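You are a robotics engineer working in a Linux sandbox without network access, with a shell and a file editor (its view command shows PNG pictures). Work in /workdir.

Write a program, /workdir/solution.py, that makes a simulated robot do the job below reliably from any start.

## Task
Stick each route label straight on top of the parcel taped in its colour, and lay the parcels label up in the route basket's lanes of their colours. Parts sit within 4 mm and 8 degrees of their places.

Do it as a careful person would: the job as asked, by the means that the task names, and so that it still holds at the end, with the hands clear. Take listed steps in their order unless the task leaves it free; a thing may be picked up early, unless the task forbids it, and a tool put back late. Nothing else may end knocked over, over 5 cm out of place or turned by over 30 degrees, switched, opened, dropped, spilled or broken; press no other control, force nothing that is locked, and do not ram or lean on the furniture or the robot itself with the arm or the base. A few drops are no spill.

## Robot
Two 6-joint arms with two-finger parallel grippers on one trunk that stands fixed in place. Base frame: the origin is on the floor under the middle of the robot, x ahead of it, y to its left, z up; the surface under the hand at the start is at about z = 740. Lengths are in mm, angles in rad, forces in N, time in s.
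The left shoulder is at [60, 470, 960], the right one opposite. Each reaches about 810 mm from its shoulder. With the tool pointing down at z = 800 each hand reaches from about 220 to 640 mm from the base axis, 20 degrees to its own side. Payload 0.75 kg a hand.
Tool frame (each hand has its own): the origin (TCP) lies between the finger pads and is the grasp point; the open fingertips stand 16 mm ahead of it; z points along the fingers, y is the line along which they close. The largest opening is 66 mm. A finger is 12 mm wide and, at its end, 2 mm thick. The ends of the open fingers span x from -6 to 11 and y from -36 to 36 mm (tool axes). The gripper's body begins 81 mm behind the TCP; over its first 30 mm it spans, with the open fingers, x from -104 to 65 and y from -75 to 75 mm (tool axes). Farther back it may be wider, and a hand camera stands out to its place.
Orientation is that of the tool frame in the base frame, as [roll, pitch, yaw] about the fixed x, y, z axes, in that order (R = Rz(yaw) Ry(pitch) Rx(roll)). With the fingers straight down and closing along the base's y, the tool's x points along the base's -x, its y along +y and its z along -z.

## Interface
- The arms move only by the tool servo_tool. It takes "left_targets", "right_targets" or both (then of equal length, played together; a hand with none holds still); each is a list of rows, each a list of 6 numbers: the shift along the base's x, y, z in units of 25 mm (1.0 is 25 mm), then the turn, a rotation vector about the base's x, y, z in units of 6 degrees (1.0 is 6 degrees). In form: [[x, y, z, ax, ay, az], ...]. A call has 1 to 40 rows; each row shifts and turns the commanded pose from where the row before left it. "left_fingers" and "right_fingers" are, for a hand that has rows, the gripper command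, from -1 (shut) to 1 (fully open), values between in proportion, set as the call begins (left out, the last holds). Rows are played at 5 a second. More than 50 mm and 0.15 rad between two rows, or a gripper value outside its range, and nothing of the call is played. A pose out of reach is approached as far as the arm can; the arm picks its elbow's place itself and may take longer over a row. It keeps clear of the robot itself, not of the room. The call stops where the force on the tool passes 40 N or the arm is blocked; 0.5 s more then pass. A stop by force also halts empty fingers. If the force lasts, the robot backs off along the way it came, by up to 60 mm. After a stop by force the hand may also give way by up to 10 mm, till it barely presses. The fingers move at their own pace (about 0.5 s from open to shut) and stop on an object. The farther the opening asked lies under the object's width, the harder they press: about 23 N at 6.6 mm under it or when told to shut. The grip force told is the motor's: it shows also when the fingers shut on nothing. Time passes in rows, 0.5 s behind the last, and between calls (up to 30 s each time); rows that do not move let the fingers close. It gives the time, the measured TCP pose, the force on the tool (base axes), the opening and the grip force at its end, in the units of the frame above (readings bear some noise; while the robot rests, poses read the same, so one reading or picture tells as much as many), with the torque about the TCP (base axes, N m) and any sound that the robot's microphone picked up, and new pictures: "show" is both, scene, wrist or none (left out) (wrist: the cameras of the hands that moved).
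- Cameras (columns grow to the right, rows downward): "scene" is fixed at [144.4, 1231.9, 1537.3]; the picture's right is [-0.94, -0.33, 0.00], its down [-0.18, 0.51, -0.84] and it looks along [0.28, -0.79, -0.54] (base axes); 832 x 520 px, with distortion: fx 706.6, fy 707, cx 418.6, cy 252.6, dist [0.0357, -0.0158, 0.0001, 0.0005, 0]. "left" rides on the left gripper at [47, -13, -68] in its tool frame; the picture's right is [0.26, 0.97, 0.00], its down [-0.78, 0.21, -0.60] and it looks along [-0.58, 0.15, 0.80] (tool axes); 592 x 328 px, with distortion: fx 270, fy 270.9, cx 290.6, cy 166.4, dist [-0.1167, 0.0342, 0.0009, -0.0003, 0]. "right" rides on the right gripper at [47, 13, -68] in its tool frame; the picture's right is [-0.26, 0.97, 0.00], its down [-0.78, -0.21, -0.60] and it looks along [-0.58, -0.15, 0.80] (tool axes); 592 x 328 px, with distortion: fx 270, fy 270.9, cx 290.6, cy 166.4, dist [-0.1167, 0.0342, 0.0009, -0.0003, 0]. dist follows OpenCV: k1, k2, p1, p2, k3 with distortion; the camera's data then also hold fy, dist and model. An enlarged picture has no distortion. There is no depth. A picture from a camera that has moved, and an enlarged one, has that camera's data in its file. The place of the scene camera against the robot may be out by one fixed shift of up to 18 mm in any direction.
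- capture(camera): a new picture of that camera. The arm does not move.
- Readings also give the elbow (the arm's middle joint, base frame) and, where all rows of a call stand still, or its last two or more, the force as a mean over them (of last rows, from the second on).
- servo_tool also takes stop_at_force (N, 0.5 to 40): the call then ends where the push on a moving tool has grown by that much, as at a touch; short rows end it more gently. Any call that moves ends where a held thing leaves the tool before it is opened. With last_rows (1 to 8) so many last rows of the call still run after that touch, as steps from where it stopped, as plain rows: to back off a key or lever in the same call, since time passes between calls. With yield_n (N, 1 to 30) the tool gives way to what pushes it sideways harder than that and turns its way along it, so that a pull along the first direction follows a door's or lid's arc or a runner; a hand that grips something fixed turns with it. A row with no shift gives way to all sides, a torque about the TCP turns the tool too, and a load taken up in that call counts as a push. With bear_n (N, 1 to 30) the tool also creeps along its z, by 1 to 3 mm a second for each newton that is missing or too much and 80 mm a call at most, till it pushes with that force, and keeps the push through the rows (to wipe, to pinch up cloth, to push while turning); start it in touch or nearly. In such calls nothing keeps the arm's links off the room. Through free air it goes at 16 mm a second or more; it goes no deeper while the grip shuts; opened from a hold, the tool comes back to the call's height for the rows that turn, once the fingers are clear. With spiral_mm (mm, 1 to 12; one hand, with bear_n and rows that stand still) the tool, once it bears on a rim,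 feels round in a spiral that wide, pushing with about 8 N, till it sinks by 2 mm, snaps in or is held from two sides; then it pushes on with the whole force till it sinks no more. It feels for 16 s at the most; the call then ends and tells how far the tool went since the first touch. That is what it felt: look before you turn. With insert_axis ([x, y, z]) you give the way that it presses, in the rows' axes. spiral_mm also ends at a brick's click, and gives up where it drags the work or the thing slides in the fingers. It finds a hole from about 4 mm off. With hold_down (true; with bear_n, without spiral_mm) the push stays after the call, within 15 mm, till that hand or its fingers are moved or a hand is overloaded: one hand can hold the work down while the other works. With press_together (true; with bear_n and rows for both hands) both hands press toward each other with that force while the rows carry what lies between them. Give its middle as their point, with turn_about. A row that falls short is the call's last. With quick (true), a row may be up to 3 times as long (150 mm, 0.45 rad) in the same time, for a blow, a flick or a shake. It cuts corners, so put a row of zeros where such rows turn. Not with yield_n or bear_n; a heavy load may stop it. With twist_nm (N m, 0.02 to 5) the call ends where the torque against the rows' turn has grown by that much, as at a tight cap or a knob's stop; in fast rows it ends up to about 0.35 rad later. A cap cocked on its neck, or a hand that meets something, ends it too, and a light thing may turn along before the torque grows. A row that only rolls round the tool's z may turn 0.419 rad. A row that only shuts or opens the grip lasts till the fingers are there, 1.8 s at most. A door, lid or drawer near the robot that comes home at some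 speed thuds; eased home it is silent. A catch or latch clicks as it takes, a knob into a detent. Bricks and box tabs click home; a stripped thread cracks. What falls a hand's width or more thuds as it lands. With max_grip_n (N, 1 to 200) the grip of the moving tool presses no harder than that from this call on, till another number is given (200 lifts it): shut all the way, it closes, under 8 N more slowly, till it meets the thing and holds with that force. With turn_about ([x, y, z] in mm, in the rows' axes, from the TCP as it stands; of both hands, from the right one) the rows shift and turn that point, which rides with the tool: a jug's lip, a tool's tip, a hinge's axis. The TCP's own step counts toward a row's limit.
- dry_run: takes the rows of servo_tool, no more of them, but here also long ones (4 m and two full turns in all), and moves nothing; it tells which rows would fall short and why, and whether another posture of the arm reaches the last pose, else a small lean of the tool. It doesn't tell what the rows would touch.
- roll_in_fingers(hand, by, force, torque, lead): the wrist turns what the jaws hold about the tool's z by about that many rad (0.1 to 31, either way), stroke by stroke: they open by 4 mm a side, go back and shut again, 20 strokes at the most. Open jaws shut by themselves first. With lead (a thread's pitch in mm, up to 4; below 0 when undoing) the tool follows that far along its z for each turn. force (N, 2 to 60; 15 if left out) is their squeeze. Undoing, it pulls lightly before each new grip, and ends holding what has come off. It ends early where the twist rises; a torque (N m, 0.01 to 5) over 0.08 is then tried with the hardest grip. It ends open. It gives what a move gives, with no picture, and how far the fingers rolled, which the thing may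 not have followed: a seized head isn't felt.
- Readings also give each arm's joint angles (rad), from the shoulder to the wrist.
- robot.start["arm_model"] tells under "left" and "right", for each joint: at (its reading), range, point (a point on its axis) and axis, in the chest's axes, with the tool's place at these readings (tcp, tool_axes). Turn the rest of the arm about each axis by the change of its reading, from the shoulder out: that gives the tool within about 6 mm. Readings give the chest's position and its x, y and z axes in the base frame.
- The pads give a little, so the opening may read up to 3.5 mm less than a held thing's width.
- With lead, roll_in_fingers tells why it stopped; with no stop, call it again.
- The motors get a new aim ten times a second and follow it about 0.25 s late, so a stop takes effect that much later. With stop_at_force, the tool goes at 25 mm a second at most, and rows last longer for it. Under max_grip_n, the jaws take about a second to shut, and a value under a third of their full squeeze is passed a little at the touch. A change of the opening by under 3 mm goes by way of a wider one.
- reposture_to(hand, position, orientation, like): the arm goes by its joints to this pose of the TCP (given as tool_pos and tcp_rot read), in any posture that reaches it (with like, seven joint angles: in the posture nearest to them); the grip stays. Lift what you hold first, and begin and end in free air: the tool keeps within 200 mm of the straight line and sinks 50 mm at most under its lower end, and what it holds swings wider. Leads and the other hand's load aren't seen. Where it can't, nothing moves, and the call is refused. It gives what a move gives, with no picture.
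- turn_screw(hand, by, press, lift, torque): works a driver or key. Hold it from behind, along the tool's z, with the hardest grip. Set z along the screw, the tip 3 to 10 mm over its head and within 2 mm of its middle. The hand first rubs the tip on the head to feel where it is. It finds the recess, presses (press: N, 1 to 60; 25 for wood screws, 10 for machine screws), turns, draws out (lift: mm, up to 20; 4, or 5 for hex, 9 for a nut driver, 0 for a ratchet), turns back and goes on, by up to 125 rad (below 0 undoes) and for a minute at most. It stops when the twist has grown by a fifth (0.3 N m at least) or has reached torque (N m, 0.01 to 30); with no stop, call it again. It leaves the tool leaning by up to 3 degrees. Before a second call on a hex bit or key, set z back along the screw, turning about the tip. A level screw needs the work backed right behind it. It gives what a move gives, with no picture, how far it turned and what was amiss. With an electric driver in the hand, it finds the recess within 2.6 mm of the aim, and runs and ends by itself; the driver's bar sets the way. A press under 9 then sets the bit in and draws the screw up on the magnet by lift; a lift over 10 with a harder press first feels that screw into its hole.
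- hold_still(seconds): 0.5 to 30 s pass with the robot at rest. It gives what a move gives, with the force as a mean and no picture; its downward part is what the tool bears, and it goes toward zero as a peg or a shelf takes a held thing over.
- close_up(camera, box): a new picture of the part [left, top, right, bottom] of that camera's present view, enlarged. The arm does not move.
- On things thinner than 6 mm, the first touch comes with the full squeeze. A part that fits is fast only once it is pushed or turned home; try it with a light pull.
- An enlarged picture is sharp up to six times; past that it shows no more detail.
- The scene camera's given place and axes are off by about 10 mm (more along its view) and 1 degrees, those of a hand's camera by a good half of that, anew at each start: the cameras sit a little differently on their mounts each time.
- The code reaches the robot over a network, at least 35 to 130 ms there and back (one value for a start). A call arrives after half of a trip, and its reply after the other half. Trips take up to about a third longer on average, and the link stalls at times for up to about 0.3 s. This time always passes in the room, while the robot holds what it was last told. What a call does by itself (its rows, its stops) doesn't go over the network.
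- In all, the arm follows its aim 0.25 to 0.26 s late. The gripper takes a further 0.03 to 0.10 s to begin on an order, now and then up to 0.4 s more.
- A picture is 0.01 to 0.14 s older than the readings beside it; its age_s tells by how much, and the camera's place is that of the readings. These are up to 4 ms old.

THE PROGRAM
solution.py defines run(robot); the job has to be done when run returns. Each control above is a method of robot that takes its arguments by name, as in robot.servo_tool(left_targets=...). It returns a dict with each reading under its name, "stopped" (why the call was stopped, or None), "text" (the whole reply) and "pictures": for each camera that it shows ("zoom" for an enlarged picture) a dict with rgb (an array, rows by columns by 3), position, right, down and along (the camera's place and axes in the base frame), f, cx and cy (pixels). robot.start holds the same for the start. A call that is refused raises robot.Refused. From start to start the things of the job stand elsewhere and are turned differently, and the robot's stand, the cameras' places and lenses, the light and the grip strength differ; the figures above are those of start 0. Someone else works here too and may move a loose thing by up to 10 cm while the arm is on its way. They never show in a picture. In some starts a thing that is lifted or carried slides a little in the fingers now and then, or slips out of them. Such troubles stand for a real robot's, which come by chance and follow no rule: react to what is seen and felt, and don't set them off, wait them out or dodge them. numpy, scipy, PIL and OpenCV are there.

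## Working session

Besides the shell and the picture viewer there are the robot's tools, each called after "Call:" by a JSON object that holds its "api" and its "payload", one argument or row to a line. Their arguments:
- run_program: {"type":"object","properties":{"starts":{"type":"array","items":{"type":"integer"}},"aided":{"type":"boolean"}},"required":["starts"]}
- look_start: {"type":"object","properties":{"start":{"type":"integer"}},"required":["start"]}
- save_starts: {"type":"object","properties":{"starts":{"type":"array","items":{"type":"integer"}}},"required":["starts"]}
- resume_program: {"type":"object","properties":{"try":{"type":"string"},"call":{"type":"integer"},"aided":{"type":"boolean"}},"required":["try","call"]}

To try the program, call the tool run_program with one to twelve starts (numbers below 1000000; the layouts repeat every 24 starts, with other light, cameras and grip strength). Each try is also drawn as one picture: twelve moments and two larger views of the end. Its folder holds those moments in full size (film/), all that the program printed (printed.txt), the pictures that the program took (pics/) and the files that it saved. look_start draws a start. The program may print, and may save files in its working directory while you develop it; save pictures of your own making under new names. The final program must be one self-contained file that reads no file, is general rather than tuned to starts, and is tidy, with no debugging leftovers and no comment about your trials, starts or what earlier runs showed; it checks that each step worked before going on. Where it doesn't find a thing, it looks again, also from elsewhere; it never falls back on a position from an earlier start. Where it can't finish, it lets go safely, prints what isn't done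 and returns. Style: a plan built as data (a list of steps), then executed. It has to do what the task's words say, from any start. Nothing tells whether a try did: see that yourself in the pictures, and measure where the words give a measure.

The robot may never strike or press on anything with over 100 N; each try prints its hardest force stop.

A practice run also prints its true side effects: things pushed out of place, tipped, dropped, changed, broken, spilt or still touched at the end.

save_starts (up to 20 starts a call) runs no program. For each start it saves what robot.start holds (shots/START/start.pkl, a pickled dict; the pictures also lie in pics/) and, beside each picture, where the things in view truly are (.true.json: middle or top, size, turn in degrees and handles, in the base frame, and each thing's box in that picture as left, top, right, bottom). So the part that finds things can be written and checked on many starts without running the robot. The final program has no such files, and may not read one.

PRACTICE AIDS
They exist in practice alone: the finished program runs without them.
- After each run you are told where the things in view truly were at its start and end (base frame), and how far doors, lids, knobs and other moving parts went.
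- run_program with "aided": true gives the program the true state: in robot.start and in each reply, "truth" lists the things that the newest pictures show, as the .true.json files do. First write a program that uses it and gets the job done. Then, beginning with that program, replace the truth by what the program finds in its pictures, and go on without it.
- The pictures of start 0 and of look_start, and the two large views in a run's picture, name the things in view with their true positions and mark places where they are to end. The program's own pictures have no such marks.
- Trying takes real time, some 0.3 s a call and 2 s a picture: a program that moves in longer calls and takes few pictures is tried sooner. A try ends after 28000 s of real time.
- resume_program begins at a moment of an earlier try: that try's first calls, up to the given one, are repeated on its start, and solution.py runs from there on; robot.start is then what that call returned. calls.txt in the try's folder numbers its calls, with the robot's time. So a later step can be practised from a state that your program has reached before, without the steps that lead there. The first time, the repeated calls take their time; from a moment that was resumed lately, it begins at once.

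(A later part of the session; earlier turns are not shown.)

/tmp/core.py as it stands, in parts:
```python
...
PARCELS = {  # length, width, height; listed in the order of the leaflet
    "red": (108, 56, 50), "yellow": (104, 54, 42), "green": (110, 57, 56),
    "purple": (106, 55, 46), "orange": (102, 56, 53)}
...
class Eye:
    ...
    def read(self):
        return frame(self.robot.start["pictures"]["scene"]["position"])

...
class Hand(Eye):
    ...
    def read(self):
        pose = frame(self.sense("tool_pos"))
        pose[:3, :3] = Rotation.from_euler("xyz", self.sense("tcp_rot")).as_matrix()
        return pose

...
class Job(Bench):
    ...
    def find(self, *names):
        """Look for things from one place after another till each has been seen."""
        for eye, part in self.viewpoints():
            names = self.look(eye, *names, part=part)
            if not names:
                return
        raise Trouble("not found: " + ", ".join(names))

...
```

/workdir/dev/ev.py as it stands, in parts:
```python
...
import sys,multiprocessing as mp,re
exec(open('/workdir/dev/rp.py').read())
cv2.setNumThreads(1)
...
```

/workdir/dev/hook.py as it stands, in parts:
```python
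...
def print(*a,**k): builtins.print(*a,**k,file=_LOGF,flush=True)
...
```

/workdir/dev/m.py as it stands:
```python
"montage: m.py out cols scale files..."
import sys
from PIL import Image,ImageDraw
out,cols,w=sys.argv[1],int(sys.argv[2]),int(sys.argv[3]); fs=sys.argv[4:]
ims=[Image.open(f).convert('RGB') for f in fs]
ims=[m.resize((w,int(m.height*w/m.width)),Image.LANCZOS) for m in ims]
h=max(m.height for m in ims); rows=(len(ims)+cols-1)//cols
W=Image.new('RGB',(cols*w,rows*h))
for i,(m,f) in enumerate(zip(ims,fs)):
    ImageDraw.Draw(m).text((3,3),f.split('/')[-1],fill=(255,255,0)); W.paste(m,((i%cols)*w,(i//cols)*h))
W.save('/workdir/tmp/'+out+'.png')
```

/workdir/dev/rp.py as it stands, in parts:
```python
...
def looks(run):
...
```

Call:
{"api": "run_program", "payload": {
  "starts": [6,10,19,20,21,23,1,2,7,8,4,17],
  "aided": true
}}

```text
start 6: the program ran to its end; ended at 246 s after 149 calls; force stops 0; side effects: none; picture: runs/037_start6/film.png
truly, at the start (base frame, mm): route basket middle [506.0, 315.0, 787.0], turned -94.0 degrees; red-taped parcel middle [340.0, 108.0, 765.0], turned -167.0 degrees; red route label middle [540.0, -56.0, 815.0], turned -107.0 degrees; yellow-taped parcel middle [332.0, 514.0, 761.0], turned -164.0 degrees; yellow route label middle [486.0, -230.0, 815.0], turned -107.0 degrees; green-taped parcel middle [386.0, -29.0, 768.0], turned -32.0 degrees; green route label middle [558.0, 3.0, 815.0], turned -107.0 degrees; purple-taped parcel middle [317.0, 234.0, 763.0], turned -120.0 degrees; purple route label middle [504.0, -172.0, 815.0], turned -107.0 degrees; orange-taped parcel middle [324.0, 378.0, 766.0], turned 71.0 degrees; orange route label middle [522.0, -114.0, 815.0],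 turned -107.0 degrees; label dispenser middle [555.0, -124.0, 777.0], turned -107.0 degrees
truly, at the end (base frame, mm): route basket middle [506.0, 315.0, 787.0], turned -94.0 degrees; red-taped parcel middle [359.0, 81.0, 765.0], turned 135.0 degrees; red route label middle [536.0, -40.0, 815.0], turned -112.0 degrees; yellow-taped parcel middle [332.0, 514.0, 761.0], turned -164.0 degrees; yellow route label middle [486.0, -230.0, 815.0], turned -107.0 degrees; green-taped parcel middle [386.0, -29.0, 768.0], turned -32.0 degrees; green route label middle [558.0, 3.0, 815.0], turned -107.0 degrees; purple-taped parcel middle [317.0, 234.0, 763.0], turned -120.0 degrees; purple route label middle [504.0, -172.0, 815.0], turned -107.0 degrees; orange-taped parcel middle [324.0, 378.0, 766.0], turned 71.0 degrees; orange route label middle [522.0, -114.0, 815.0], turned -107.0 degrees; label dispenser middle [556.0, -124.0, 777.0], turned -107.0 degrees; hand cream box middle [355.0, 680.0, 753.0], turned -5.0 degrees; plaster box middle [505.0, 680.0, 751.0], turned 5.0 degrees; leaflet middle [781.0, 264.0, 873.0], turned -89.0 degrees
truly, parts that move: brown folding box left front ear turns from 90 (shut) to 0 (open) degrees: -0 at the start, -0 to -0 on the way, -0 at the end; brown folding box left side turns from 90 (shut) to 0 (open) degrees: -0 at the start, -0 to -0 on the way, -0 at the end
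stick ('red',) L20: the red label is not to be seen at its parcel
stick ('red',) L25: the red label is not to be seen at its parcel
stick ('red',) L30: the red label is not to be seen at its parcel
stick ('red',) L35: the red label is not to be seen at its parcel
stick ('red',) L40: the red label is not to be seen at its parcel
wall 431 red yel gre pur ora

start 10: the program ran to its end; ended at 133 s after 91 calls; force stops 0; side effects: none; picture: runs/037_start10/film.png
truly, at the start (base frame, mm): route basket middle [550.0, 348.0, 787.0], turned 82.0 degrees; red-taped parcel middle [318.0, -60.0, 765.0], turned -84.0 degrees; red route label middle [558.0, -23.0, 815.0], turned -100.0 degrees; yellow-taped parcel middle [354.0, 481.0, 761.0], turned -56.0 degrees; yellow route label middle [527.0, -203.0, 815.0], turned -100.0 degrees; green-taped parcel middle [335.0, 53.0, 768.0], turned -174.0 degrees; green route label middle [569.0, 37.0, 815.0], turned -100.0 degrees; purple-taped parcel middle [341.0, 185.0, 763.0], turned -10.0 degrees; purple route label middle [537.0, -143.0, 815.0], turned -100.0 degrees; orange-taped parcel middle [315.0, 304.0, 766.0], turned -91.0 degrees; orange route label middle [548.0, -83.0, 815.0], turned -100.0 degrees; label dispenser middle [582.0, -89.0, 777.0], turned -100.0 degrees; leaflet middle [801.0, 179.0, 873.0], turned -87.0 degrees
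truly, at the end (base frame, mm): route basket middle [550.0, 348.0, 787.0], turned 82.0 degrees; red-taped parcel middle [318.0, -60.0, 765.0], turned -84.0 degrees; red route label middle [559.0, -23.0, 815.0], turned -100.0 degrees; yellow-taped parcel middle [354.0, 481.0, 761.0], turned -56.0 degrees; yellow route label middle [527.0, -203.0, 815.0], turned -100.0 degrees; green-taped parcel middle [328.0, 51.0, 768.0], turned -169.0 degrees; green route label middle [569.0, 37.0, 815.0], turned -100.0 degrees; purple-taped parcel middle [398.0, 119.0, 763.0], turned -1.0 degrees; purple route label middle [537.0, -141.0, 815.0], turned -100.0 degrees; orange-taped parcel middle [315.0, 304.0, 766.0], turned -91.0 degrees; orange route label middle [548.0, -83.0, 815.0], turned -100.0 degrees; label dispenser middle [582.0, -89.0, 777.0], turned -100.0 degrees; track roller middle [525.0, -485.0, 762.0], turned 90.0 degrees; track roller middle [525.0, -528.0, 762.0], turned 90.0 degrees
truly, parts that move: brown folding box left front ear turns from 90 (shut) to 0 (open) degrees: -0 at the start, -0 to -0 on the way, -0 at the end; brown folding box left side turns from 90 (shut) to 0 (open) degrees: -0 at the start, -0 to -0 on the way, -0 at the end
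stick ('purple',) L15: it found no way there; nothing moved
stick ('purple',) L16: it found no way there; nothing moved
stick ('purple',) L17: it found no way there; nothing moved
stick ('purple',) L18: it found no way there; nothing moved
stick ('purple',) L19: it found no way there; nothing moved
wall 384 red yel gre pur ora

start 19: the program ran to its end; ended at 918 s after 655 calls; force stops 0; side effects: none; picture: runs/037_start19/film.png
truly, at the start (base frame, mm): route basket middle [542.0, 330.0, 787.0], turned -88.0 degrees; red-taped parcel middle [336.0, 165.0, 765.0], turned -80.0 degrees; red route label middle [540.0, -40.0, 815.0], turned -84.0 degrees; yellow-taped parcel middle [317.0, 507.0, 761.0], turned -166.0 degrees; yellow route label middle [558.0, -222.0, 815.0], turned -84.0 degrees; green-taped parcel middle [326.0, -106.0, 768.0], turned 57.0 degrees; green route label middle [534.0, 20.0, 815.0], turned -84.0 degrees; purple-taped parcel middle [353.0, 30.0, 763.0], turned -110.0 degrees; purple route label middle [552.0, -162.0, 815.0], turned -84.0 degrees; orange-taped parcel middle [361.0, 318.0, 766.0], turned -143.0 degrees; orange route label middle [546.0, -101.0, 815.0], turned -84.0 degrees; track roller middle [525.0, -707.0, 762.0], turned 90.0 degrees; track roller middle [525.0, -664.0, 762.0], turned 90.0 degrees; brake roller middle [525.0, -615.0, 762.0], turned 90.0 degrees; track roller middle [525.0, -578.0, 762.0], turned 90.0 degrees; roller rest middle [525.0, -618.0, 746.0], turned -90.0 degrees
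truly, at the end (base frame, mm): route basket middle [542.0, 330.0, 787.0], turned -88.0 degrees; red-taped parcel middle [536.0, 478.0, 769.0], turned -88.0 degrees; red route label middle [535.0, 477.0, 794.0], turned -87.0 degrees; yellow-taped parcel middle [538.0, 403.0, 765.0], turned 92.0 degrees; yellow route label middle [538.0, 402.0, 786.0], turned -87.0 degrees; green-taped parcel middle [543.0, 331.0, 772.0], turned -88.0 degrees; green route label middle [542.0, 331.0, 800.0], turned -88.0 degrees; purple-taped parcel middle [546.0, 257.0, 767.0], turned 92.0 degrees; purple route label middle [545.0, 256.0, 790.0], turned -88.0 degrees; orange-taped parcel middle [547.0, 182.0, 770.0], turned 92.0 degrees; orange route label middle [546.0, 183.0, 797.0], turned -87.0 degrees; leaflet middle [782.0, 222.0, 873.0], turned -87.0 degrees; track roller middle [525.0, -535.0, 762.0], turned 90.0 degrees; label dispenser middle [583.0, -97.0, 777.0], turned -85.0 degrees; track roller middle [525.0, -578.0, 762.0], turned 90.0 degrees; plaster box middle [505.0, 680.0, 751.0], turned 5.0 degrees
truly, parts that move: brown folding box left front ear turns from 90 (shut) to 0 (open) degrees: -0 at the start, -0 to -0 on the way, -0 at the end; brown folding box left side turns from 90 (shut) to 0 (open) degrees: -0 at the start, -0 to -0 on the way, -0 at the end; brown folding box inner wall turns from 90 (shut) to 0 (open) degrees: -0 at the start, -0 to -0 on the way, -0 at the end; brown folding box wall top turns from 90 (shut) to 0 (open) degrees: -0 at the start, -0 to -0 on the way, -0 at the end
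wall 1337 red L-1,-1,1 P-1,0,0 yel L-0,-1,1 P-1,-1,0 gre L-1,0,0 P1,1,0 pur L-1,-1,-0 P1,1,0 ora L-1,1,1 P-0,-0,0

start 20: the program ran to its end; ended at 900 s after 645 calls; force stops 0; side effects: none; picture: runs/037_start20/film.png
truly, at the start (base frame, mm): route basket middle [557.0, 294.0, 787.0], turned -95.0 degrees; red-taped parcel middle [328.0, 131.0, 765.0], turned -79.0 degrees; red route label middle [398.0, -52.0, 815.0], turned -84.0 degrees; yellow-taped parcel middle [359.0, 487.0, 761.0], turned 156.0 degrees; yellow route label middle [415.0, -234.0, 815.0], turned -84.0 degrees; green-taped parcel middle [314.0, 17.0, 768.0], turned 178.0 degrees; green route label middle [392.0, 9.0, 815.0], turned -84.0 degrees; purple-taped parcel middle [349.0, 226.0, 763.0], turned -104.0 degrees; purple route label middle [409.0, -173.0, 815.0], turned -84.0 degrees; orange-taped parcel middle [345.0, 360.0, 766.0], turned -100.0 degrees; orange route label middle [404.0, -112.0, 815.0], turned -84.0 degrees; label dispenser middle [438.0, -109.0, 777.0], turned -84.0 degrees
truly, at the end (base frame, mm): route basket middle [557.0, 294.0, 787.0], turned -95.0 degrees; red-taped parcel middle [570.0, 441.0, 769.0], turned -95.0 degrees; red route label middle [570.0, 440.0, 794.0], turned -96.0 degrees; yellow-taped parcel middle [565.0, 367.0, 765.0], turned 84.0 degrees; yellow route label middle [564.0, 364.0, 786.0], turned -96.0 degrees; green-taped parcel middle [555.0, 294.0, 772.0], turned 84.0 degrees; green route label middle [555.0, 294.0, 800.0], turned -96.0 degrees; purple-taped parcel middle [551.0, 220.0, 767.0], turned 85.0 degrees; purple route label middle [550.0, 220.0, 790.0], turned -96.0 degrees; orange-taped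 parcel middle [543.0, 147.0, 770.0], turned 85.0 degrees; orange route label middle [542.0, 146.0, 797.0], turned -96.0 degrees; leaflet middle [794.0, 100.0, 873.0], turned -92.0 degrees; label dispenser middle [440.0, -109.0, 777.0], turned -84.0 degrees; track roller middle [525.0, -535.0, 762.0], turned 90.0 degrees; track roller middle [525.0, -578.0, 762.0], turned 90.0 degrees; brake roller middle [525.0, -615.0, 762.0], turned 90.0 degrees
truly, parts that move: brown folding box left front ear turns from 90 (shut) to 0 (open) degrees: -0 at the start, -0 to -0 on the way, -0 at the end; brown folding box inner wall turns from 90 (shut) to 0 (open) degrees: -0 at the start, -0 to -0 on the way, -0 at the end; brown folding box front wall turns from 90 (shut) to 0 (open) degrees: -0 at the start, -0 to -0 on the way, -0 at the end
peel ('yellow',) L37: the right camera does not see the dispenser where it was
wall 1296 red L0,-1,-1 P0,-0,0 yel L-1,-3,0 P2,-1,-1 gre L0,-0,0 P-2,-0,-1 pur L-1,-0,-1 P0,-0,0 ora L-1,-1,-1 P-1,0,0

start 21: the program ran to its end; ended at 891 s after 657 calls; force stops 0; side effects: none; picture: runs/037_start21/film.png
truly, at the start (base frame, mm): route basket middle [520.0, 339.0, 787.0], turned -94.0 degrees; red-taped parcel middle [325.0, 201.0, 765.0], turned -88.0 degrees; red route label middle [496.0, -55.0, 815.0], turned -76.0 degrees; yellow-taped parcel middle [372.0, 532.0, 761.0], turned -8.0 degrees; yellow route label middle [540.0, -232.0, 815.0], turned -76.0 degrees; green-taped parcel middle [354.0, 16.0, 768.0], turned -165.0 degrees; green route label middle [481.0, 4.0, 815.0], turned -76.0 degrees; purple-taped parcel middle [345.0, 300.0, 763.0], turned -77.0 degrees; purple route label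 middle [525.0, -173.0, 815.0], turned -76.0 degrees; orange-taped parcel middle [357.0, 387.0, 766.0], turned -91.0 degrees; orange route label middle [511.0, -114.0, 815.0], turned -76.0 degrees; label dispenser middle [545.0, -106.0, 777.0], turned -76.0 degrees
truly, at the end (base frame, mm): route basket middle [520.0, 339.0, 787.0], turned -94.0 degrees; red-taped parcel middle [533.0, 487.0, 769.0], turned -95.0 degrees; red route label middle [533.0, 487.0, 794.0], turned -95.0 degrees; yellow-taped parcel middle [526.0, 413.0, 765.0], turned -94.0 degrees; yellow route label middle [525.0, 412.0, 786.0], turned -95.0 degrees; green-taped parcel middle [521.0, 338.0, 772.0], turned 86.0 degrees; green route label middle [519.0, 339.0, 800.0], turned -95.0 degrees; purple-taped parcel middle [515.0, 264.0, 767.0], turned -94.0 degrees; purple route label middle [515.0, 264.0, 790.0], turned -94.0 degrees; orange-taped parcel middle [510.0, 192.0, 770.0], turned 86.0 degrees; orange route label middle [509.0, 192.0, 797.0], turned -94.0 degrees; leaflet middle [737.0, 296.0, 873.0], turned -93.0 degrees; label dispenser middle [546.0, -105.0, 777.0], turned -76.0 degrees; track roller middle [525.0, -535.0, 762.0], turned 90.0 degrees; track roller middle [525.0, -578.0, 762.0], turned 90.0 degrees; brake roller middle [525.0, -615.0, 762.0], turned 90.0 degrees
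truly, parts that move: brown folding box left front ear turns from 90 (shut) to 0 (open) degrees: -0 at the start, -0 to -0 on the way, -0 at the end; brown folding box inner wall turns from 90 (shut) to 0 (open) degrees: -0 at the start, -0 to -0 on the way, -0 at the end; brown folding box wall top turns from 90 (shut) to 0 (open) degrees: -0 at the start, -0 to -0 on the way, -0 at the end; brown folding box front wall turns from 90 (shut) to 0 (open) degrees: -0 at the start, -0 to -0 on the way, -0 at the end
fetch ('green',) L5: the green has been moved
wall 1324 red L0,0,0 P3,1,-1 yel L-1,-1,-1 P1,0,0 gre L-2,1,-1 P1,-1,0 pur L0,-0,0 P0,-1,0 ora L-1,-0,0 P0,1,0

start 23: the program ran to its end; ended at 916 s after 679 calls; force stops 0; side effects: none; picture: runs/037_start23/film.png
truly, at the start (base frame, mm): route basket middle [543.0, 270.0, 787.0], turned -84.0 degrees; red-taped parcel middle [409.0, -49.0, 765.0], turned -98.0 degrees; red route label middle [513.0, -69.0, 815.0], turned -86.0 degrees; yellow-taped parcel middle [386.0, 549.0, 761.0], turned -174.0 degrees; yellow route label middle [525.0, -252.0, 815.0], turned -86.0 degrees; green-taped parcel middle [288.0, 102.0, 768.0], turned 169.0 degrees; green route label middle [509.0, -8.0, 815.0], turned -86.0 degrees; purple-taped parcel middle [387.0, 214.0, 763.0], turned 4.0 degrees; purple route label middle [521.0, -191.0, 815.0], turned -86.0 degrees; orange-taped parcel middle [350.0, 350.0, 766.0], turned -106.0 degrees; orange route label middle [517.0, -130.0, 815.0], turned -86.0 degrees; label dispenser middle [552.0, -128.0, 777.0], turned -86.0 degrees
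truly, at the end (base frame, mm): route basket middle [543.0, 270.0, 787.0], turned -84.0 degrees; red-taped parcel middle [526.0, 416.0, 769.0], turned 96.0 degrees; red route label middle [525.0, 416.0, 794.0], turned -83.0 degrees; yellow-taped parcel middle [536.0, 344.0, 765.0], turned 96.0 degrees; yellow route label middle [535.0, 343.0, 786.0], turned -83.0 degrees; green-taped parcel middle [543.0, 271.0, 772.0], turned 96.0 degrees; green route label middle [542.0, 271.0, 800.0], turned -84.0 degrees; purple-taped parcel middle [551.0, 197.0, 767.0], turned -83.0 degrees; purple route label middle [550.0, 196.0, 790.0], turned -83.0 degrees; orange-taped parcel middle [560.0, 125.0, 770.0], turned 96.0 degrees; orange route label middle [560.0, 125.0, 797.0], turned -83.0 degrees; leaflet middle [799.0, 204.0, 873.0], turned -86.0 degrees; label dispenser middle [554.0, -127.0, 777.0], turned -87.0 degrees; track roller middle [525.0, -535.0, 762.0], turned 90.0 degrees; track roller middle [525.0, -578.0, 762.0], turned 90.0 degrees; brake roller middle [525.0, -615.0, 762.0], turned 90.0 degrees
truly, parts that move: brown folding box inner wall turns from 90 (shut) to 0 (open) degrees: -0 at the start, -0 to -0 on the way, -0 at the end; brown folding box wall top turns from 90 (shut) to 0 (open) degrees: -0 at the start, -0 to -0 on the way, -0 at the end; brown folding box front wall turns from 90 (shut) to 0 (open) degrees: -0 at the start, -0 to -0 on the way, -0 at the end
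wall 1261 red L-1,0,1 P-2,-1,0 yel L-1,-1,1 P1,0,0 gre L-1,0,-0 P0,1,0 pur L-1,-1,0 P0,1,1 ora L0,-0,1 P2,2,0

start 1: the program ran to its end; ended at 916 s after 675 calls; force stops 0; side effects: none; picture: runs/037_start1/film.png
truly, at the start (base frame, mm): route basket middle [527.0, 318.0, 787.0], turned -96.0 degrees; red-taped parcel middle [314.0, 186.0, 765.0], turned -110.0 degrees; red route label middle [491.0, -69.0, 815.0], turned -82.0 degrees; yellow-taped parcel middle [323.0, 559.0, 761.0], turned -48.0 degrees; yellow route label middle [518.0, -250.0, 815.0], turned -82.0 degrees; green-taped parcel middle [367.0, 1.0, 768.0], turned -130.0 degrees; green route label middle [483.0, -8.0, 815.0], turned -82.0 degrees; purple-taped parcel middle [320.0, 295.0, 763.0], turned -70.0 degrees; purple route label middle [509.0, -189.0, 815.0], turned -82.0 degrees; orange-taped parcel middle [316.0, 402.0, 766.0], turned -70.0 degrees; orange route label middle [500.0, -129.0, 815.0], turned -82.0 degrees; label dispenser middle [535.0, -124.0, 777.0], turned -82.0 degrees; leaflet middle [788.0, 239.0, 873.0], turned -86.0 degrees
truly, at the end (base frame, mm): route basket middle [527.0, 318.0, 787.0], turned -96.0 degrees; red-taped parcel middle [544.0, 466.0, 769.0], turned 84.0 degrees; red route label middle [543.0, 467.0, 794.0], turned -96.0 degrees; yellow-taped parcel middle [536.0, 391.0, 765.0], turned -96.0 degrees; yellow route label middle [535.0, 391.0, 786.0], turned -96.0 degrees; green-taped parcel middle [529.0, 318.0, 772.0], turned 84.0 degrees; green route label middle [529.0, 318.0, 800.0], turned -96.0 degrees; purple-taped parcel middle [520.0, 244.0, 767.0], turned -97.0 degrees; purple route label middle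 [518.0, 244.0, 790.0], turned -97.0 degrees; orange-taped parcel middle [512.0, 171.0, 770.0], turned -96.0 degrees; orange route label middle [511.0, 173.0, 797.0], turned -96.0 degrees; leaflet middle [788.0, 239.0, 873.0], turned -86.0 degrees; label dispenser middle [535.0, -124.0, 777.0], turned -82.0 degrees; track roller middle [525.0, -535.0, 762.0], turned 90.0 degrees; track roller middle [525.0, -578.0, 762.0], turned 90.0 degrees; plaster box middle [505.0, 680.0, 751.0], turned 5.0 degrees
truly, parts that move: brown folding box left front ear turns from 90 (shut) to 0 (open) degrees: -0 at the start, -0 to -0 on the way, -0 at the end; brown folding box left side turns from 90 (shut) to 0 (open) degrees: -0 at the start, -0 to -0 on the way, -0 at the end; brown folding box inner wall turns from 90 (shut) to 0 (open) degrees: -0 at the start, -0 to -0 on the way, -0 at the end; brown folding box wall top turns from 90 (shut) to 0 (open) degrees: -0 at the start, -0 to -0 on the way, -0 at the end
fetch ('purple',) L72: the left hand was held up on its way
wall 1348 red L-1,1,0 P1,1,0 yel L-1,-0,0 P1,-0,0 gre L0,0,0 P2,0,0 pur L-2,-0,-0 P1,-0,-1 ora L-1,2,0 P0,0,0

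start 2: the program ran to its end; ended at 1079 s after 761 calls; force stops 0; side effects: none; picture: runs/037_start2/film.png
truly, at the start (base frame, mm): route basket middle [561.0, 411.0, 787.0], turned 99.0 degrees; red-taped parcel middle [320.0, 277.0, 765.0], turned -62.0 degrees; red route label middle [520.0, -29.0, 815.0], turned -97.0 degrees; yellow-taped parcel middle [350.0, 611.0, 761.0], turned -23.0 degrees; yellow route label middle [499.0, -211.0, 815.0], turned -97.0 degrees; green-taped parcel middle [358.0, 72.0, 768.0], turned 112.0 degrees; green route label middle [527.0, 32.0, 815.0], turned -97.0 degrees; purple-taped parcel middle [542.0, 134.0, 763.0], turned -83.0 degrees; purple route label middle [506.0, -150.0, 815.0], turned -97.0 degrees; orange-taped parcel middle [375.0, 434.0, 766.0], turned 85.0 degrees; orange route label middle [513.0, -90.0, 815.0], turned -97.0 degrees; track roller middle [525.0, -657.0, 762.0], turned 90.0 degrees; track roller middle [525.0, -614.0, 762.0], turned 90.0 degrees; brake roller middle [525.0, -565.0, 762.0], turned 90.0 degrees; roller rest middle [525.0, -568.0, 746.0], turned -90.0 degrees; track roller middle [525.0, -528.0, 762.0], turned 90.0 degrees
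truly, at the end (base frame, mm): route basket middle [561.0, 411.0, 787.0], turned 99.0 degrees; red-taped parcel middle [583.0, 265.0, 769.0], turned 99.0 degrees; red route label middle [585.0, 263.0, 794.0], turned 100.0 degrees; yellow-taped parcel middle [572.0, 339.0, 765.0], turned 99.0 degrees; yellow route label middle [573.0, 339.0, 786.0], turned 99.0 degrees; green-taped parcel middle [562.0, 411.0, 772.0], turned -81.0 degrees; green route label middle [562.0, 413.0, 800.0], turned 99.0 degrees; purple-taped parcel middle [548.0, 484.0, 767.0], turned 99.0 degrees; purple route label middle [549.0, 484.0, 790.0], turned 99.0 degrees; orange-taped parcel middle [538.0, 556.0, 770.0], turned -81.0 degrees; orange route label middle [539.0, 556.0, 797.0], turned 100.0 degrees; plaster box middle [505.0, 730.0, 751.0], turned 5.0 degrees; hand cream box middle [355.0, 730.0, 753.0], turned -5.0 degrees; track roller middle [525.0, -485.0, 762.0], turned 90.0 degrees; label dispenser middle [549.0, -94.0, 777.0], turned -97.0 degrees; track roller middle [525.0, -528.0, 762.0], turned 90.0 degrees
truly, parts that move: brown folding box left front ear turns from 90 (shut) to 0 (open) degrees: -0 at the start, -0 to -0 on the way, -0 at the end; brown folding box left side turns from 90 (shut) to 0 (open) degrees: -0 at the start, -0 to -0 on the way, -0 at the end; brown folding box inner wall turns from 90 (shut) to 0 (open) degrees: -0 at the start, -0 to -0 on the way, -0 at the end; brown folding box wall top turns from 90 (shut) to 0 (open) degrees: -0 at the start, -0 to -0 on the way, -0 at the end
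stick ('green',) L21: the green has been moved
stick ('green',) L31: the green has been moved
wall 1461 red L-2,2,1 P1,-0,0 yel L-1,0,-0 P0,-1,0 gre L-0,-2,-0 P-1,0,0 pur L-1,0,-0 P1,-0,0 ora L-1,0,1 P0,1,0

start 7: the program ran to its end; ended at 923 s after 661 calls; force stops 0; side effects: none; picture: runs/037_start7/film.png
truly, at the start (base frame, mm): route basket middle [559.0, 351.0, 787.0], turned -87.0 degrees; red-taped parcel middle [373.0, 199.0, 765.0], turned -81.0 degrees; red route label middle [507.0, -50.0, 815.0], turned -94.0 degrees; yellow-taped parcel middle [346.0, 433.0, 761.0], turned -93.0 degrees; yellow route label middle [494.0, -232.0, 815.0], turned -94.0 degrees; green-taped parcel middle [374.0, -55.0, 768.0], turned -119.0 degrees; green route label middle [511.0, 11.0, 815.0], turned -94.0 degrees; purple-taped parcel middle [391.0, 315.0, 763.0], turned -73.0 degrees; purple route label middle [499.0, -172.0, 815.0], turned -94.0 degrees; orange-taped parcel middle [349.0, 85.0, 766.0], turned 91.0 degrees; orange route label middle [503.0, -111.0, 815.0], turned -94.0 degrees; label dispenser middle [538.0, -113.0, 777.0], turned -94.0 degrees
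truly, at the end (base frame, mm): route basket middle [559.0, 351.0, 787.0], turned -87.0 degrees; red-taped parcel middle [551.0, 500.0, 769.0], turned -87.0 degrees; red route label middle [550.0, 500.0, 794.0], turned -87.0 degrees; yellow-taped parcel middle [557.0, 425.0, 765.0], turned 93.0 degrees; yellow route label middle [556.0, 425.0, 786.0], turned -87.0 degrees; green-taped parcel middle [421.0, 98.0, 768.0], turned 120.0 degrees; green route label middle [513.0, 13.0, 815.0], turned -65.0 degrees; purple-taped parcel middle [563.0, 277.0, 767.0], turned -87.0 degrees; purple route label middle [563.0, 277.0, 790.0], turned -87.0 degrees; orange-taped parcel middle [567.0, 203.0, 770.0], turned -87.0 degrees; orange route label middle [567.0, 203.0, 797.0], turned -87.0 degrees; label dispenser middle [539.0, -113.0, 777.0], turned -94.0 degrees; track roller middle [525.0, -535.0, 762.0], turned 90.0 degrees; track roller middle [525.0, -578.0, 762.0], turned 90.0 degrees; brake roller middle [525.0, -615.0, 762.0], turned 90.0 degrees; roller rest middle [525.0, -618.0, 746.0], turned -90.0 degrees
truly, parts that move: brown folding box inner wall turns from 90 (shut) to 0 (open) degrees: -0 at the start, -0 to -0 on the way, -0 at the end; brown folding box right front ear turns from 90 (shut) to 0 (open) degrees: -0 at the start, -0 to -0 on the way, -0 at the end
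stick ('yellow',) L50: the yellow has been moved
peel ('green',) L154: the right camera does not see the dispenser where it was
peel ('green',) L156: the right camera does not see the dispenser where it was
peel ('green',) L158: the right camera does not see the dispenser where it was
peel ('green',) L160: the right camera does not see the dispenser where it was
wall 1346 red L-1,0,0 P-0,1,0 yel L-1,0,0 P2,0,0 gre pur L-0,0,0 P0,-0,0 ora L0,0,0 P0,-0,0

start 8: the program ran to its end; ended at 978 s after 724 calls; force stops 0; side effects: none; picture: runs/037_start8/film.png
truly, at the start (base frame, mm): route basket middle [571.0, 201.0, 787.0], turned -95.0 degrees; red-taped parcel middle [392.0, 76.0, 765.0], turned -72.0 degrees; red route label middle [538.0, -163.0, 815.0], turned -92.0 degrees; yellow-taped parcel middle [407.0, 449.0, 761.0], turned 22.0 degrees; yellow route label middle [533.0, -346.0, 815.0], turned -92.0 degrees; green-taped parcel middle [427.0, -85.0, 768.0], turned -9.0 degrees; green route label middle [540.0, -102.0, 815.0], turned -92.0 degrees; purple-taped parcel middle [397.0, 183.0, 763.0], turned -89.0 degrees; purple route label middle [534.0, -285.0, 815.0], turned -92.0 degrees; orange-taped parcel middle [324.0, 268.0, 766.0], turned -93.0 degrees; orange route label middle [536.0, -224.0, 815.0], turned -92.0 degrees; label dispenser middle [571.0, -225.0, 777.0], turned -92.0 degrees
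truly, at the end (base frame, mm): route basket middle [571.0, 201.0, 787.0], turned -95.0 degrees; red-taped parcel middle [585.0, 348.0, 769.0], turned -95.0 degrees; red route label middle [584.0, 347.0, 794.0], turned -94.0 degrees; yellow-taped parcel middle [579.0, 274.0, 765.0], turned -95.0 degrees; yellow route label middle [577.0, 273.0, 786.0], turned -95.0 degrees; green-taped parcel middle [572.0, 201.0, 772.0], turned -96.0 degrees; green route label middle [571.0, 201.0, 800.0], turned -95.0 degrees; purple-taped parcel middle [566.0, 128.0, 767.0], turned 85.0 degrees; purple route label middle [564.0, 128.0, 790.0], turned -95.0 degrees; orange-taped parcel middle [558.0, 54.0, 770.0], turned 85.0 degrees; orange route label middle [557.0, 53.0, 797.0], turned -95.0 degrees; leaflet middle [800.0, 36.0, 873.0], turned -89.0 degrees; label dispenser middle [572.0, -225.0, 777.0], turned -92.0 degrees; track roller middle [525.0, -635.0, 762.0], turned 90.0 degrees; plaster box middle [505.0, 580.0, 751.0], turned 5.0 degrees
truly, parts that move: brown folding box inner wall turns from 90 (shut) to 0 (open) degrees: -0 at the start, -0 to -0 on the way, -0 at the end; brown folding box wall top turns from 90 (shut) to 0 (open) degrees: -0 at the start, -0 to -0 on the way, -0 at the end; brown folding box front wall turns from 90 (shut) to 0 (open) degrees: -0 at the start, -0 to -0 on the way, -0 at the end
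fetch ('red',) L5: the red has been moved
fetch ('red',) L8: the red has been moved
wall 1375 red L-1,-1,1 P1,-0,0 yel L-2,-1,0 P2,-1,0 gre L-1,-0,1 P1,0,-1 pur L-2,-0,-0 P1,1,0 ora L-1,-1,-0 P-0,0,0

start 4: the program ran to its end; ended at 945 s after 708 calls; force stops 0; side effects: none; picture: runs/037_start4/film.png
truly, at the start (base frame, mm): route basket middle [559.0, 297.0, 787.0], turned 71.0 degrees; red-taped parcel middle [427.0, -5.0, 765.0], turned 95.0 degrees; red route label middle [560.0, -72.0, 815.0], turned -82.0 degrees; yellow-taped parcel middle [330.0, 439.0, 761.0], turned 143.0 degrees; yellow route label middle [585.0, -253.0, 815.0], turned -82.0 degrees; green-taped parcel middle [379.0, -200.0, 768.0], turned -84.0 degrees; green route label middle [552.0, -11.0, 815.0], turned -82.0 degrees; purple-taped parcel middle [318.0, 137.0, 763.0], turned -69.0 degrees; purple route label middle [577.0, -193.0, 815.0], turned -82.0 degrees; orange-taped parcel middle [335.0, 269.0, 766.0], turned -102.0 degrees; orange route label middle [569.0, -132.0, 815.0], turned -82.0 degrees; label dispenser middle [603.0, -128.0, 777.0], turned -82.0 degrees
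truly, at the end (base frame, mm): route basket middle [559.0, 297.0, 787.0], turned 71.0 degrees; red-taped parcel middle [510.0, 158.0, 769.0], turned 71.0 degrees; red route label middle [512.0, 156.0, 794.0], turned 71.0 degrees; yellow-taped parcel middle [534.0, 227.0, 765.0], turned -109.0 degrees; yellow route label middle [535.0, 226.0, 786.0], turned 71.0 degrees; green-taped parcel middle [559.0, 299.0, 772.0], turned 70.0 degrees; green route label middle [559.0, 298.0, 800.0], turned 70.0 degrees; purple-taped parcel middle [585.0, 366.0, 767.0], turned 71.0 degrees; purple route label middle [585.0, 366.0, 790.0], turned 71.0 degrees; orange-taped parcel middle [610.0, 437.0, 770.0], turned -110.0 degrees; orange route label middle [610.0, 436.0, 797.0], turned 71.0 degrees; leaflet middle [816.0, 98.0, 873.0], turned -91.0 degrees; plaster box middle [505.0, 580.0, 751.0], turned 5.0 degrees; label dispenser middle [605.0, -127.0, 777.0], turned -83.0 degrees; hand cream box middle [355.0, 580.0, 753.0], turned -5.0 degrees; track roller middle [525.0, -635.0, 762.0], turned 90.0 degrees
truly, parts that move: brown folding box left front ear turns from 90 (shut) to 0 (open) degrees: -0 at the start, -0 to -0 on the way, -0 at the end; brown folding box left side turns from 90 (shut) to 0 (open) degrees: -0 at the start, -0 to -0 on the way, -0 at the end; brown folding box front wall turns from 90 (shut) to 0 (open) degrees: -0 at the start, -0 to -0 on the way, -0 at the end; brown folding box inner wall turns from 90 (shut) to 0 (open) degrees: -0 at the start, -0 to -0 on the way, -0 at the end; brown folding box wall top turns from 90 (shut) to 0 (open) degrees: -0 at the start, -0 to -0 on the way, -0 at the end; brown folding box right front ear turns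 from 90 (shut) to 0 (open) degrees: -0 at the start, -0 to -0 on the way, -0 at the end
wall 1381 red L-3,1,-0 P1,-1,0 yel L-1,1,0 P1,0,0 gre L-0,1,-0 P1,-2,-1 pur L0,0,-0 P-2,0,0 ora L-0,1,1 P-3,-1,-1

start 17: the program ran to its end; ended at 134 s after 118 calls; force stops 0; side effects: none; picture: runs/037_start17/film.png
truly, at the start (base frame, mm): route basket middle [562.0, 254.0, 787.0], turned 75.0 degrees; red-taped parcel middle [381.0, -59.0, 765.0], turned 169.0 degrees; red route label middle [553.0, -116.0, 815.0], turned -81.0 degrees; yellow-taped parcel middle [300.0, 491.0, 761.0], turned 20.0 degrees; yellow route label middle [581.0, -296.0, 815.0], turned -81.0 degrees; green-taped parcel middle [472.0, -94.0, 768.0], turned 171.0 degrees; green route label middle [544.0, -55.0, 815.0], turned -81.0 degrees; purple-taped parcel middle [338.0, 212.0, 763.0], turned -62.0 degrees; purple route label middle [572.0, -236.0, 815.0], turned -81.0 degrees; orange-taped parcel middle [339.0, 345.0, 766.0], turned -91.0 degrees; orange route label middle [563.0, -176.0, 815.0], turned -81.0 degrees; label dispenser middle [597.0, -171.0, 777.0], turned -81.0 degrees
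truly, at the end (base frame, mm): route basket middle [562.0, 254.0, 787.0], turned 75.0 degrees; red-taped parcel middle [381.0, -59.0, 765.0], turned 169.0 degrees; red route label middle [554.0, -115.0, 815.0], turned -81.0 degrees; yellow-taped parcel middle [300.0, 491.0, 761.0], turned 20.0 degrees; yellow route label middle [582.0, -296.0, 815.0], turned -81.0 degrees; green-taped parcel middle [472.0, -94.0, 768.0], turned 171.0 degrees; green route label middle [544.0, -55.0, 815.0], turned -81.0 degrees; purple-taped parcel middle [343.0, 182.0, 763.0], turned 1.0 degrees; purple route label middle [571.0, -237.0, 815.0], turned -82.0 degrees; orange-taped parcel middle [339.0, 345.0, 766.0], turned -91.0 degrees; orange route label middle [563.0, -176.0, 815.0], turned -81.0 degrees; label dispenser middle [598.0, -170.0, 777.0], turned -81.0 degrees; track roller middle [525.0, -585.0, 762.0], turned 90.0 degrees; hand cream box middle [355.0, 630.0, 753.0], turned -5.0 degrees; track roller middle [525.0, -628.0, 762.0], turned 90.0 degrees; plaster box middle [505.0, 630.0, 751.0], turned 5.0 degrees
truly, parts that move: brown folding box inner wall turns from 90 (shut) to 0 (open) degrees: -0 at the start, -0 to -0 on the way, -0 at the end
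stick ('purple',) L13: it found no way there; nothing moved
stick ('purple',) L14: it found no way there; nothing moved
stick ('purple',) L15: it found no way there; nothing moved
stick ('purple',) L16: it found no way there; nothing moved
stick ('purple',) L17: it found no way there; nothing moved
wall 343 red yel gre pur ora
```

```bash
cd /workdir; for s in 10 17; do awk '/== peel purple/{f=1} f' runs/037_start$s/log.txt | cut -c1-170 | head -14; done; echo; awk '/== peel red/{f=1} f' runs/037_start6/log.txt | cut -c1-170 | head -22; echo; awk '/== fetch green/{f=1} f' runs/037_start7/log.txt | cut -c1-170 | head -30; grep -A1 HELD runs/037*/log.txt | cut -c1-900; R=runs/037_start6; S=runs/037_start7;  python3 dev/m.py a 3 640 $R/L017*.jpg $R/L019*.jpg $R/L020*.jpg $S/L153*.jpg $S/L154*.jpg $S/L155*.jpg
```

```text
== peel purple t 82.8 c 38 wall 297
 L13 c44 right missed [] err [  7.  -17.   -5.5   4.2   1.6  -6.5] dis:69/69~1.00
 L14 c47 right missed [] err [  7.4 -17.4  -5.4   4.7   1.6  -6.3] dis:71/73~0.98
 L15 c49 right missed [] err [  7.3 -17.5  -5.    4.7   1.5  -6.3] dis:63/67~0.96
== stick purple t 102.8 c 52 wall 326
      [split] right 54 [0.927, 0.478, 0.0, 1.534, 2.046, -0.899, 0.002]
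      [split] right 54 [0.927, 0.478, 0.0, 1.534, 2.046, -0.899, 0.002]
!! stick purple Refused('it found no way there; nothing moved') 
== recover t 104.8 c 54 wall 332
 L16 c58 scene missed [] err [ 26.7 -14.1 -12.2  -0.1   0.4  -0.2] bas:312/341~0.92 yel:112/119~0.93 gre:123/131~0.84 pur:112/114~0.98 ora:115/115~1.00 dis:245/251~0.94 r
== stick purple t 109.5 c 58 wall 341
      [split] right 58 [1.1, -0.262, 0.0, 2.494, 1.881, -0.883, 0.325]
      [split] right 58 [1.1, -0.262, 0.0, 2.494, 1.881, -0.883, 0.325]
!! stick purple Refused('it found no way there; nothing moved') 
== peel purple t 63.7 c 33 wall 217
 L11 c38 right missed [] err [-6.6 -8.9 -2.7  1.6  1.3 -2.9] dis:59/61~1.00
 L12 c41 right missed [] err [ -6.3 -11.1  -2.6   1.8   1.   -2.8] dis:61/63~0.99
 L13 c44 right missed [] err [ -6.4 -10.9  -2.9   1.8   0.9  -2.8] dis:58/59~1.00
== stick purple t 81.2 c 47 wall 248
      [split] right 49 [0.578, 0.234, 0.0, 1.927, 1.868, -0.353, -0.091]
      [split] right 49 [0.578, 0.234, 0.0, 1.927, 1.868, -0.353, -0.091]
      [split] right 50 [0.67, 0.391, 0.0, 1.669, 2.143, -0.056, -0.571]
!! stick purple Refused('it found no way there; nothing moved') 
== recover t 84.3 c 50 wall 253
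      [split] right 52 [0.67, 0.393, 0.0, 1.663, 2.185, -0.056, -0.613]
      [split] right 53 [0.846, 0.112, 0.0, 2.002, 2.154, -0.473, -0.319]
 L14 c56 scene missed [] err [ 5.9 19.1 16.3  0.8 -0.7 -0.3] bas:117/120~0.99 red:77/77~1.00 yel:119/119~1.00 pur:123/123~1.00 ora:119/125~0.88
== stick purple t 89.4 c 56 wall 265

== peel red t 75.1 c 37 wall 219
 L14 c43 right missed [] err [3.1 1.3 2.1 0.5 0.2 0.3] dis:133/134~1.00 gre:20/20~1.00
 L15 c46 right missed [] err [3.2 1.9 1.3 0.5 0.1 0.4] dis:125/128~0.98
 L16 c48 right missed [] err [3.2 2.6 1.5 0.4 0.1 0.4] dis:93/100~0.95
== stick red t 98.3 c 51 wall 251
 L17 c54 right missed [] err [-0.1  1.7  4.3  0.2  0.6 -0.5] bas:93/97~0.99 red:108/118~0.68
 L18 c57 left missed [] err [ 4.  -2.2  7.6 -3.   1.1  0.5] bas:98/98~1.00 gre:31/32~0.96 pur:32/32~1.00 red:49/65~0.75
 L19 c59 left missed [] err [ 4.5 -2.9  7.3 -2.6  1.2  0.9] bas:60/60~1.00 gre:31/35~0.70 red:71/81~0.85
 L20 c61true [  39.6 -210.7   25.   -67. ]
!! stick red Trouble('the red label is not to be seen at its parcel') 
== recover t 111.0 c 61 wall 270
 L21 c69 scene missed [] err [ 5.3 -8.5 14.2  0.5  0.5 -0.2] bas:323/362~0.89 dis:229/248~0.90 gre:83/84~0.99 yel:105/106~0.99 pur:107/123~0.65 ora:96/102~0.93 red:91/93~
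== stick red t 124.2 c 69 wall 287
 L22 c72 right missed [] err [ 1.7  2.   4.   0.2  0.7 -0.5] bas:96/97~1.00 red:109/117~0.77
 L23 c75 left missed [] err [ 4.2 -2.8  7.2 -2.7  1.2  0.7] bas:91/92~1.00 gre:32/34~0.93 pur:32/33~0.96 red:65/78~0.80
 L24 c77 left missed [] err [ 4.8 -2.9  7.  -2.5  1.2  0.9] bas:67/67~1.00 gre:34/35~0.93 red:71/80~0.87
 L25 c80true [  39.6 -210.7   25.   -67. ]
!! stick red Trouble('the red label is not to be seen at its parcel') 
== recover t 138.5 c 80 wall 306
 L26 c88 scene missed [] err [ 5.1 -8.8 13.9  0.5  0.5 -0.2] bas:322/362~0.89 dis:229/248~0.90 gre:82/85~0.96 yel:105/106~0.99 pur:107/123~0.65 ora:97/102~0.94 red:91/93~
== stick red t 151.5 c 88 wall 322
 L27 c91 right missed [] err [ 1.5  1.8  4.   0.3  0.7 -0.5] bas:100/101~0.98 red:109/118~0.68

== fetch green t 800.9 c 576 wall 1230
 L146 c577 scene missed [] err [  7.4  -3.6 -10.8  -0.6   0.8   0.3] bas:162/176~0.95 red:14/14~1.00 gre:138/139~0.99 pur:116/141~0.73 ora:135/151~0.83 dis:140/174~0.62
 L147 c580 left missed [] err [-3.9  0.  -1.2 -1.5 -3.2 -3.5] gre:112/113~0.99 dis:37/83~0.31
 L148 c584 left missed [] err [-3.  -3.2 -1.   0.8 -3.  -3.4] gre:90/90~1.00 dis:58/58~1.00
      settle 1.8 [ 3.2 -3.  32.4  0.6] -> [-0.6 -1.4 34.8 -0. ] 2 F [0.6, -2.0, 2.9]
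 L149 c593 left missed [] err [-0.5  0.5 -2.9  1.7 -3.6 -3.6] 
 L150 c595 left missed [] err [-0.5  0.5 -2.9  1.7 -3.6 -3.6] 
 L151 c599 left missed [] err [-0.5  0.5 -2.9  1.7 -3.6 -3.6] 
      settle 2.5 [-2.   0.5 10.6 -0. ] -> [-2.   0.5 10.6 -0. ] 0 F [7.8, -6.5, -5.6]
 L152 c601 left missed [] err [-0.5  0.5 -2.9  1.7 -3.6 -3.6] 
      settle 4.0 [ 2.1 -1.3  3.9 -0.4] -> [ 2.1 -1.3  3.9 -0.4] 0 F [-4.2, 4.1, 6.5]
 L153 c605 left missed [] err [-0.6  0.4 -5.7  2.1 -3.8 -3.5] gre:79/89~0.87
== peel green t 842.2 c 605 wall 1272
 L154 c613 right missed ['dispenser'] err [-3.8 -1.3  1.1  0.8  1.  -2.8] dis:94/130~0.19
!! peel green Trouble('the right camera does not see the dispenser where it was') 
== recover t 853.2 c 613 wall 1286
 L155 c619 scene missed [] err [  7.5  -2.2 -11.9  -0.6   0.8   0.3] bas:293/302~0.96 red:134/168~0.76 yel:134/165~0.66 gre:58/58~1.00 ora:86/99~0.73 dis:142/174~0.66
== peel green t 862.3 c 619 wall 1294
 L156 c624 right missed ['dispenser'] err [-3.5 -0.9  1.1  0.9  0.8 -2.7] dis:97/132~0.20
!! peel green Trouble('the right camera does not see the dispenser where it was') 
== recover t 869.2 c 624 wall 1301
 L157 c630 scene missed [] err [  6.5  -1.4 -13.2  -0.7   0.7   0.3] bas:271/273~0.98 red:136/168~0.73 yel:128/165~0.66 gre:18/18~1.00 ora:53/60~0.72 dis:136/169~0.62
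== peel green t 878.6 c 630 wall 1308
 L158 c634 right missed ['dispenser'] err [-3.5 -0.9  1.1  0.9  0.8 -2.7] dis:90/135~0.19
!! peel green Trouble('the right camera does not see the dispenser where it was') 
== recover t 884.6 c 634 wall 1313
 L159 c640 scene missed [] err [  5.7  -0.6 -14.1  -0.8   0.6   0.3] bas:231/238~0.99 red:136/169~0.72 yel:117/165~0.62 ora:26/29~0.78 dis:132/163~0.62
== peel green t 893.3 c 640 wall 1320
 L160 c644 right missed ['dispenser'] err [-3.5 -0.9  1.1  0.9  0.8 -2.7] dis:91/135~0.19
!! peel green Trouble('the right camera does not see the dispenser where it was') 
runs/037_start1/log.txt:      HELD [-1.4 -0.5  2.  -1.1  1.4  0.1] [0.768, 0.368, 0.0, 1.819, 0.01, 0.93, 1.602] time: 400.4
runs/037_start1/log.txt-left_tool_pos: [355.9, 181.8, 844.8]
```

View /workdir/tmp/a.png

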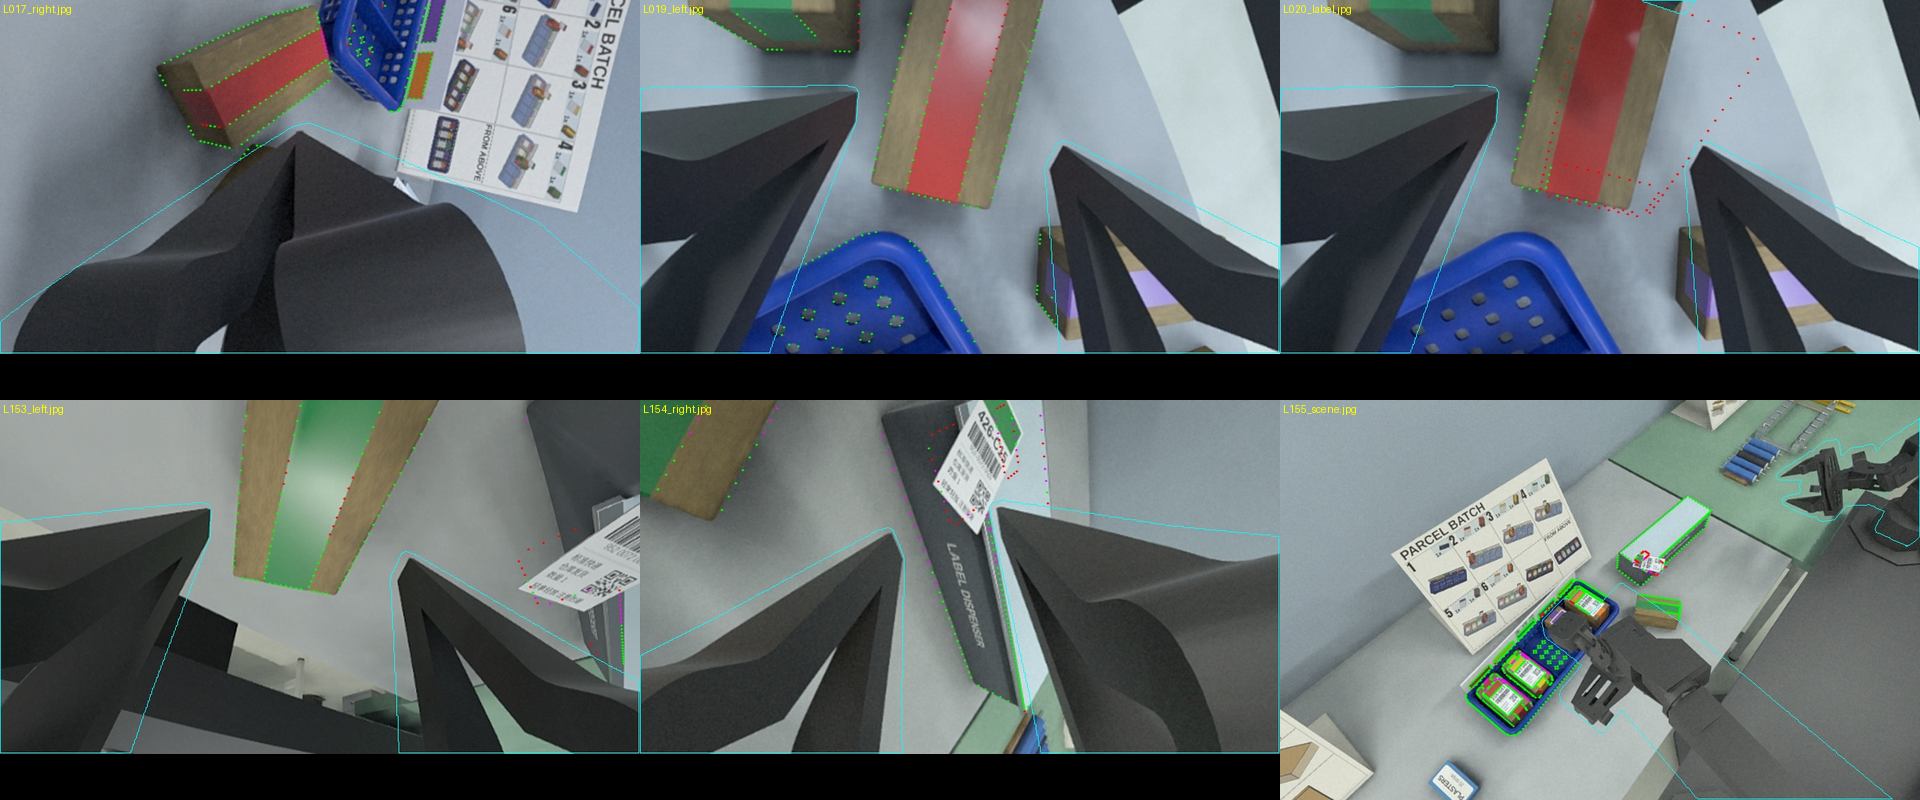

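```bash
cd /workdir; cat > /tmp/t.py <<'E'
exec(open('/workdir/dev/rp.py').read())
import re
for run in sorted(glob.glob('/workdir/runs/03[267]_*')):
    L=looks(os.path.basename(run)); log=open(run+'/log.txt').read()
    for c in PARCELS:
        last=None
        for n in sorted(L):
            t=L[n]['truth'].get(c+' route label'); d=L[n]['truth'].get('label dispenser')
            if not t or not d or c not in L[n]['things'].get('dispenser',{}).get('slots',{c:0}): continue
            if t['centre'][2]>818: continue
            now=np.r_[t['centre'],t['yaw']]
            if last is not None and (np.abs(now-last)>[3,3,2,2]).any():
                i=log.find(f' L{n} '); print(os.path.basename(run),c,n,last,now,re.findall(r'== (\w+ \w+)',log[:i])[-1:])
            last=now
E
python3 /tmp/t.py; R=runs/037_start6; ls $R/pics | sed -n 18,28p; sed -n 46,54p $R/calls.txt
```

```text
037_start20 red 35 [398. -51. 814. -85.] [400. -51. 810. -84.] ['fetch yellow']
037_start20 red 36 [400. -51. 810. -84.] [398. -51. 815. -84.] ['fetch yellow']
037_start7 green 55 [512.  11. 813. -94.] [512.  12. 815. -65.] ['fetch yellow']
012_zoom.png
015_left.json
015_left.png
016_scene.json
016_scene.png
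020_left.json
020_left.png
023_left.json
023_left.png
033_left.json
033_left.png
46 92.8 s capture
47 94.2 s servo_tool
48 94.2 s capture
49 95.7 s servo_tool
50 98.3 s servo_tool
51 98.4 s capture
52 101.9 s servo_tool
53 102.7 s servo_tool
54 102.8 s capture
```

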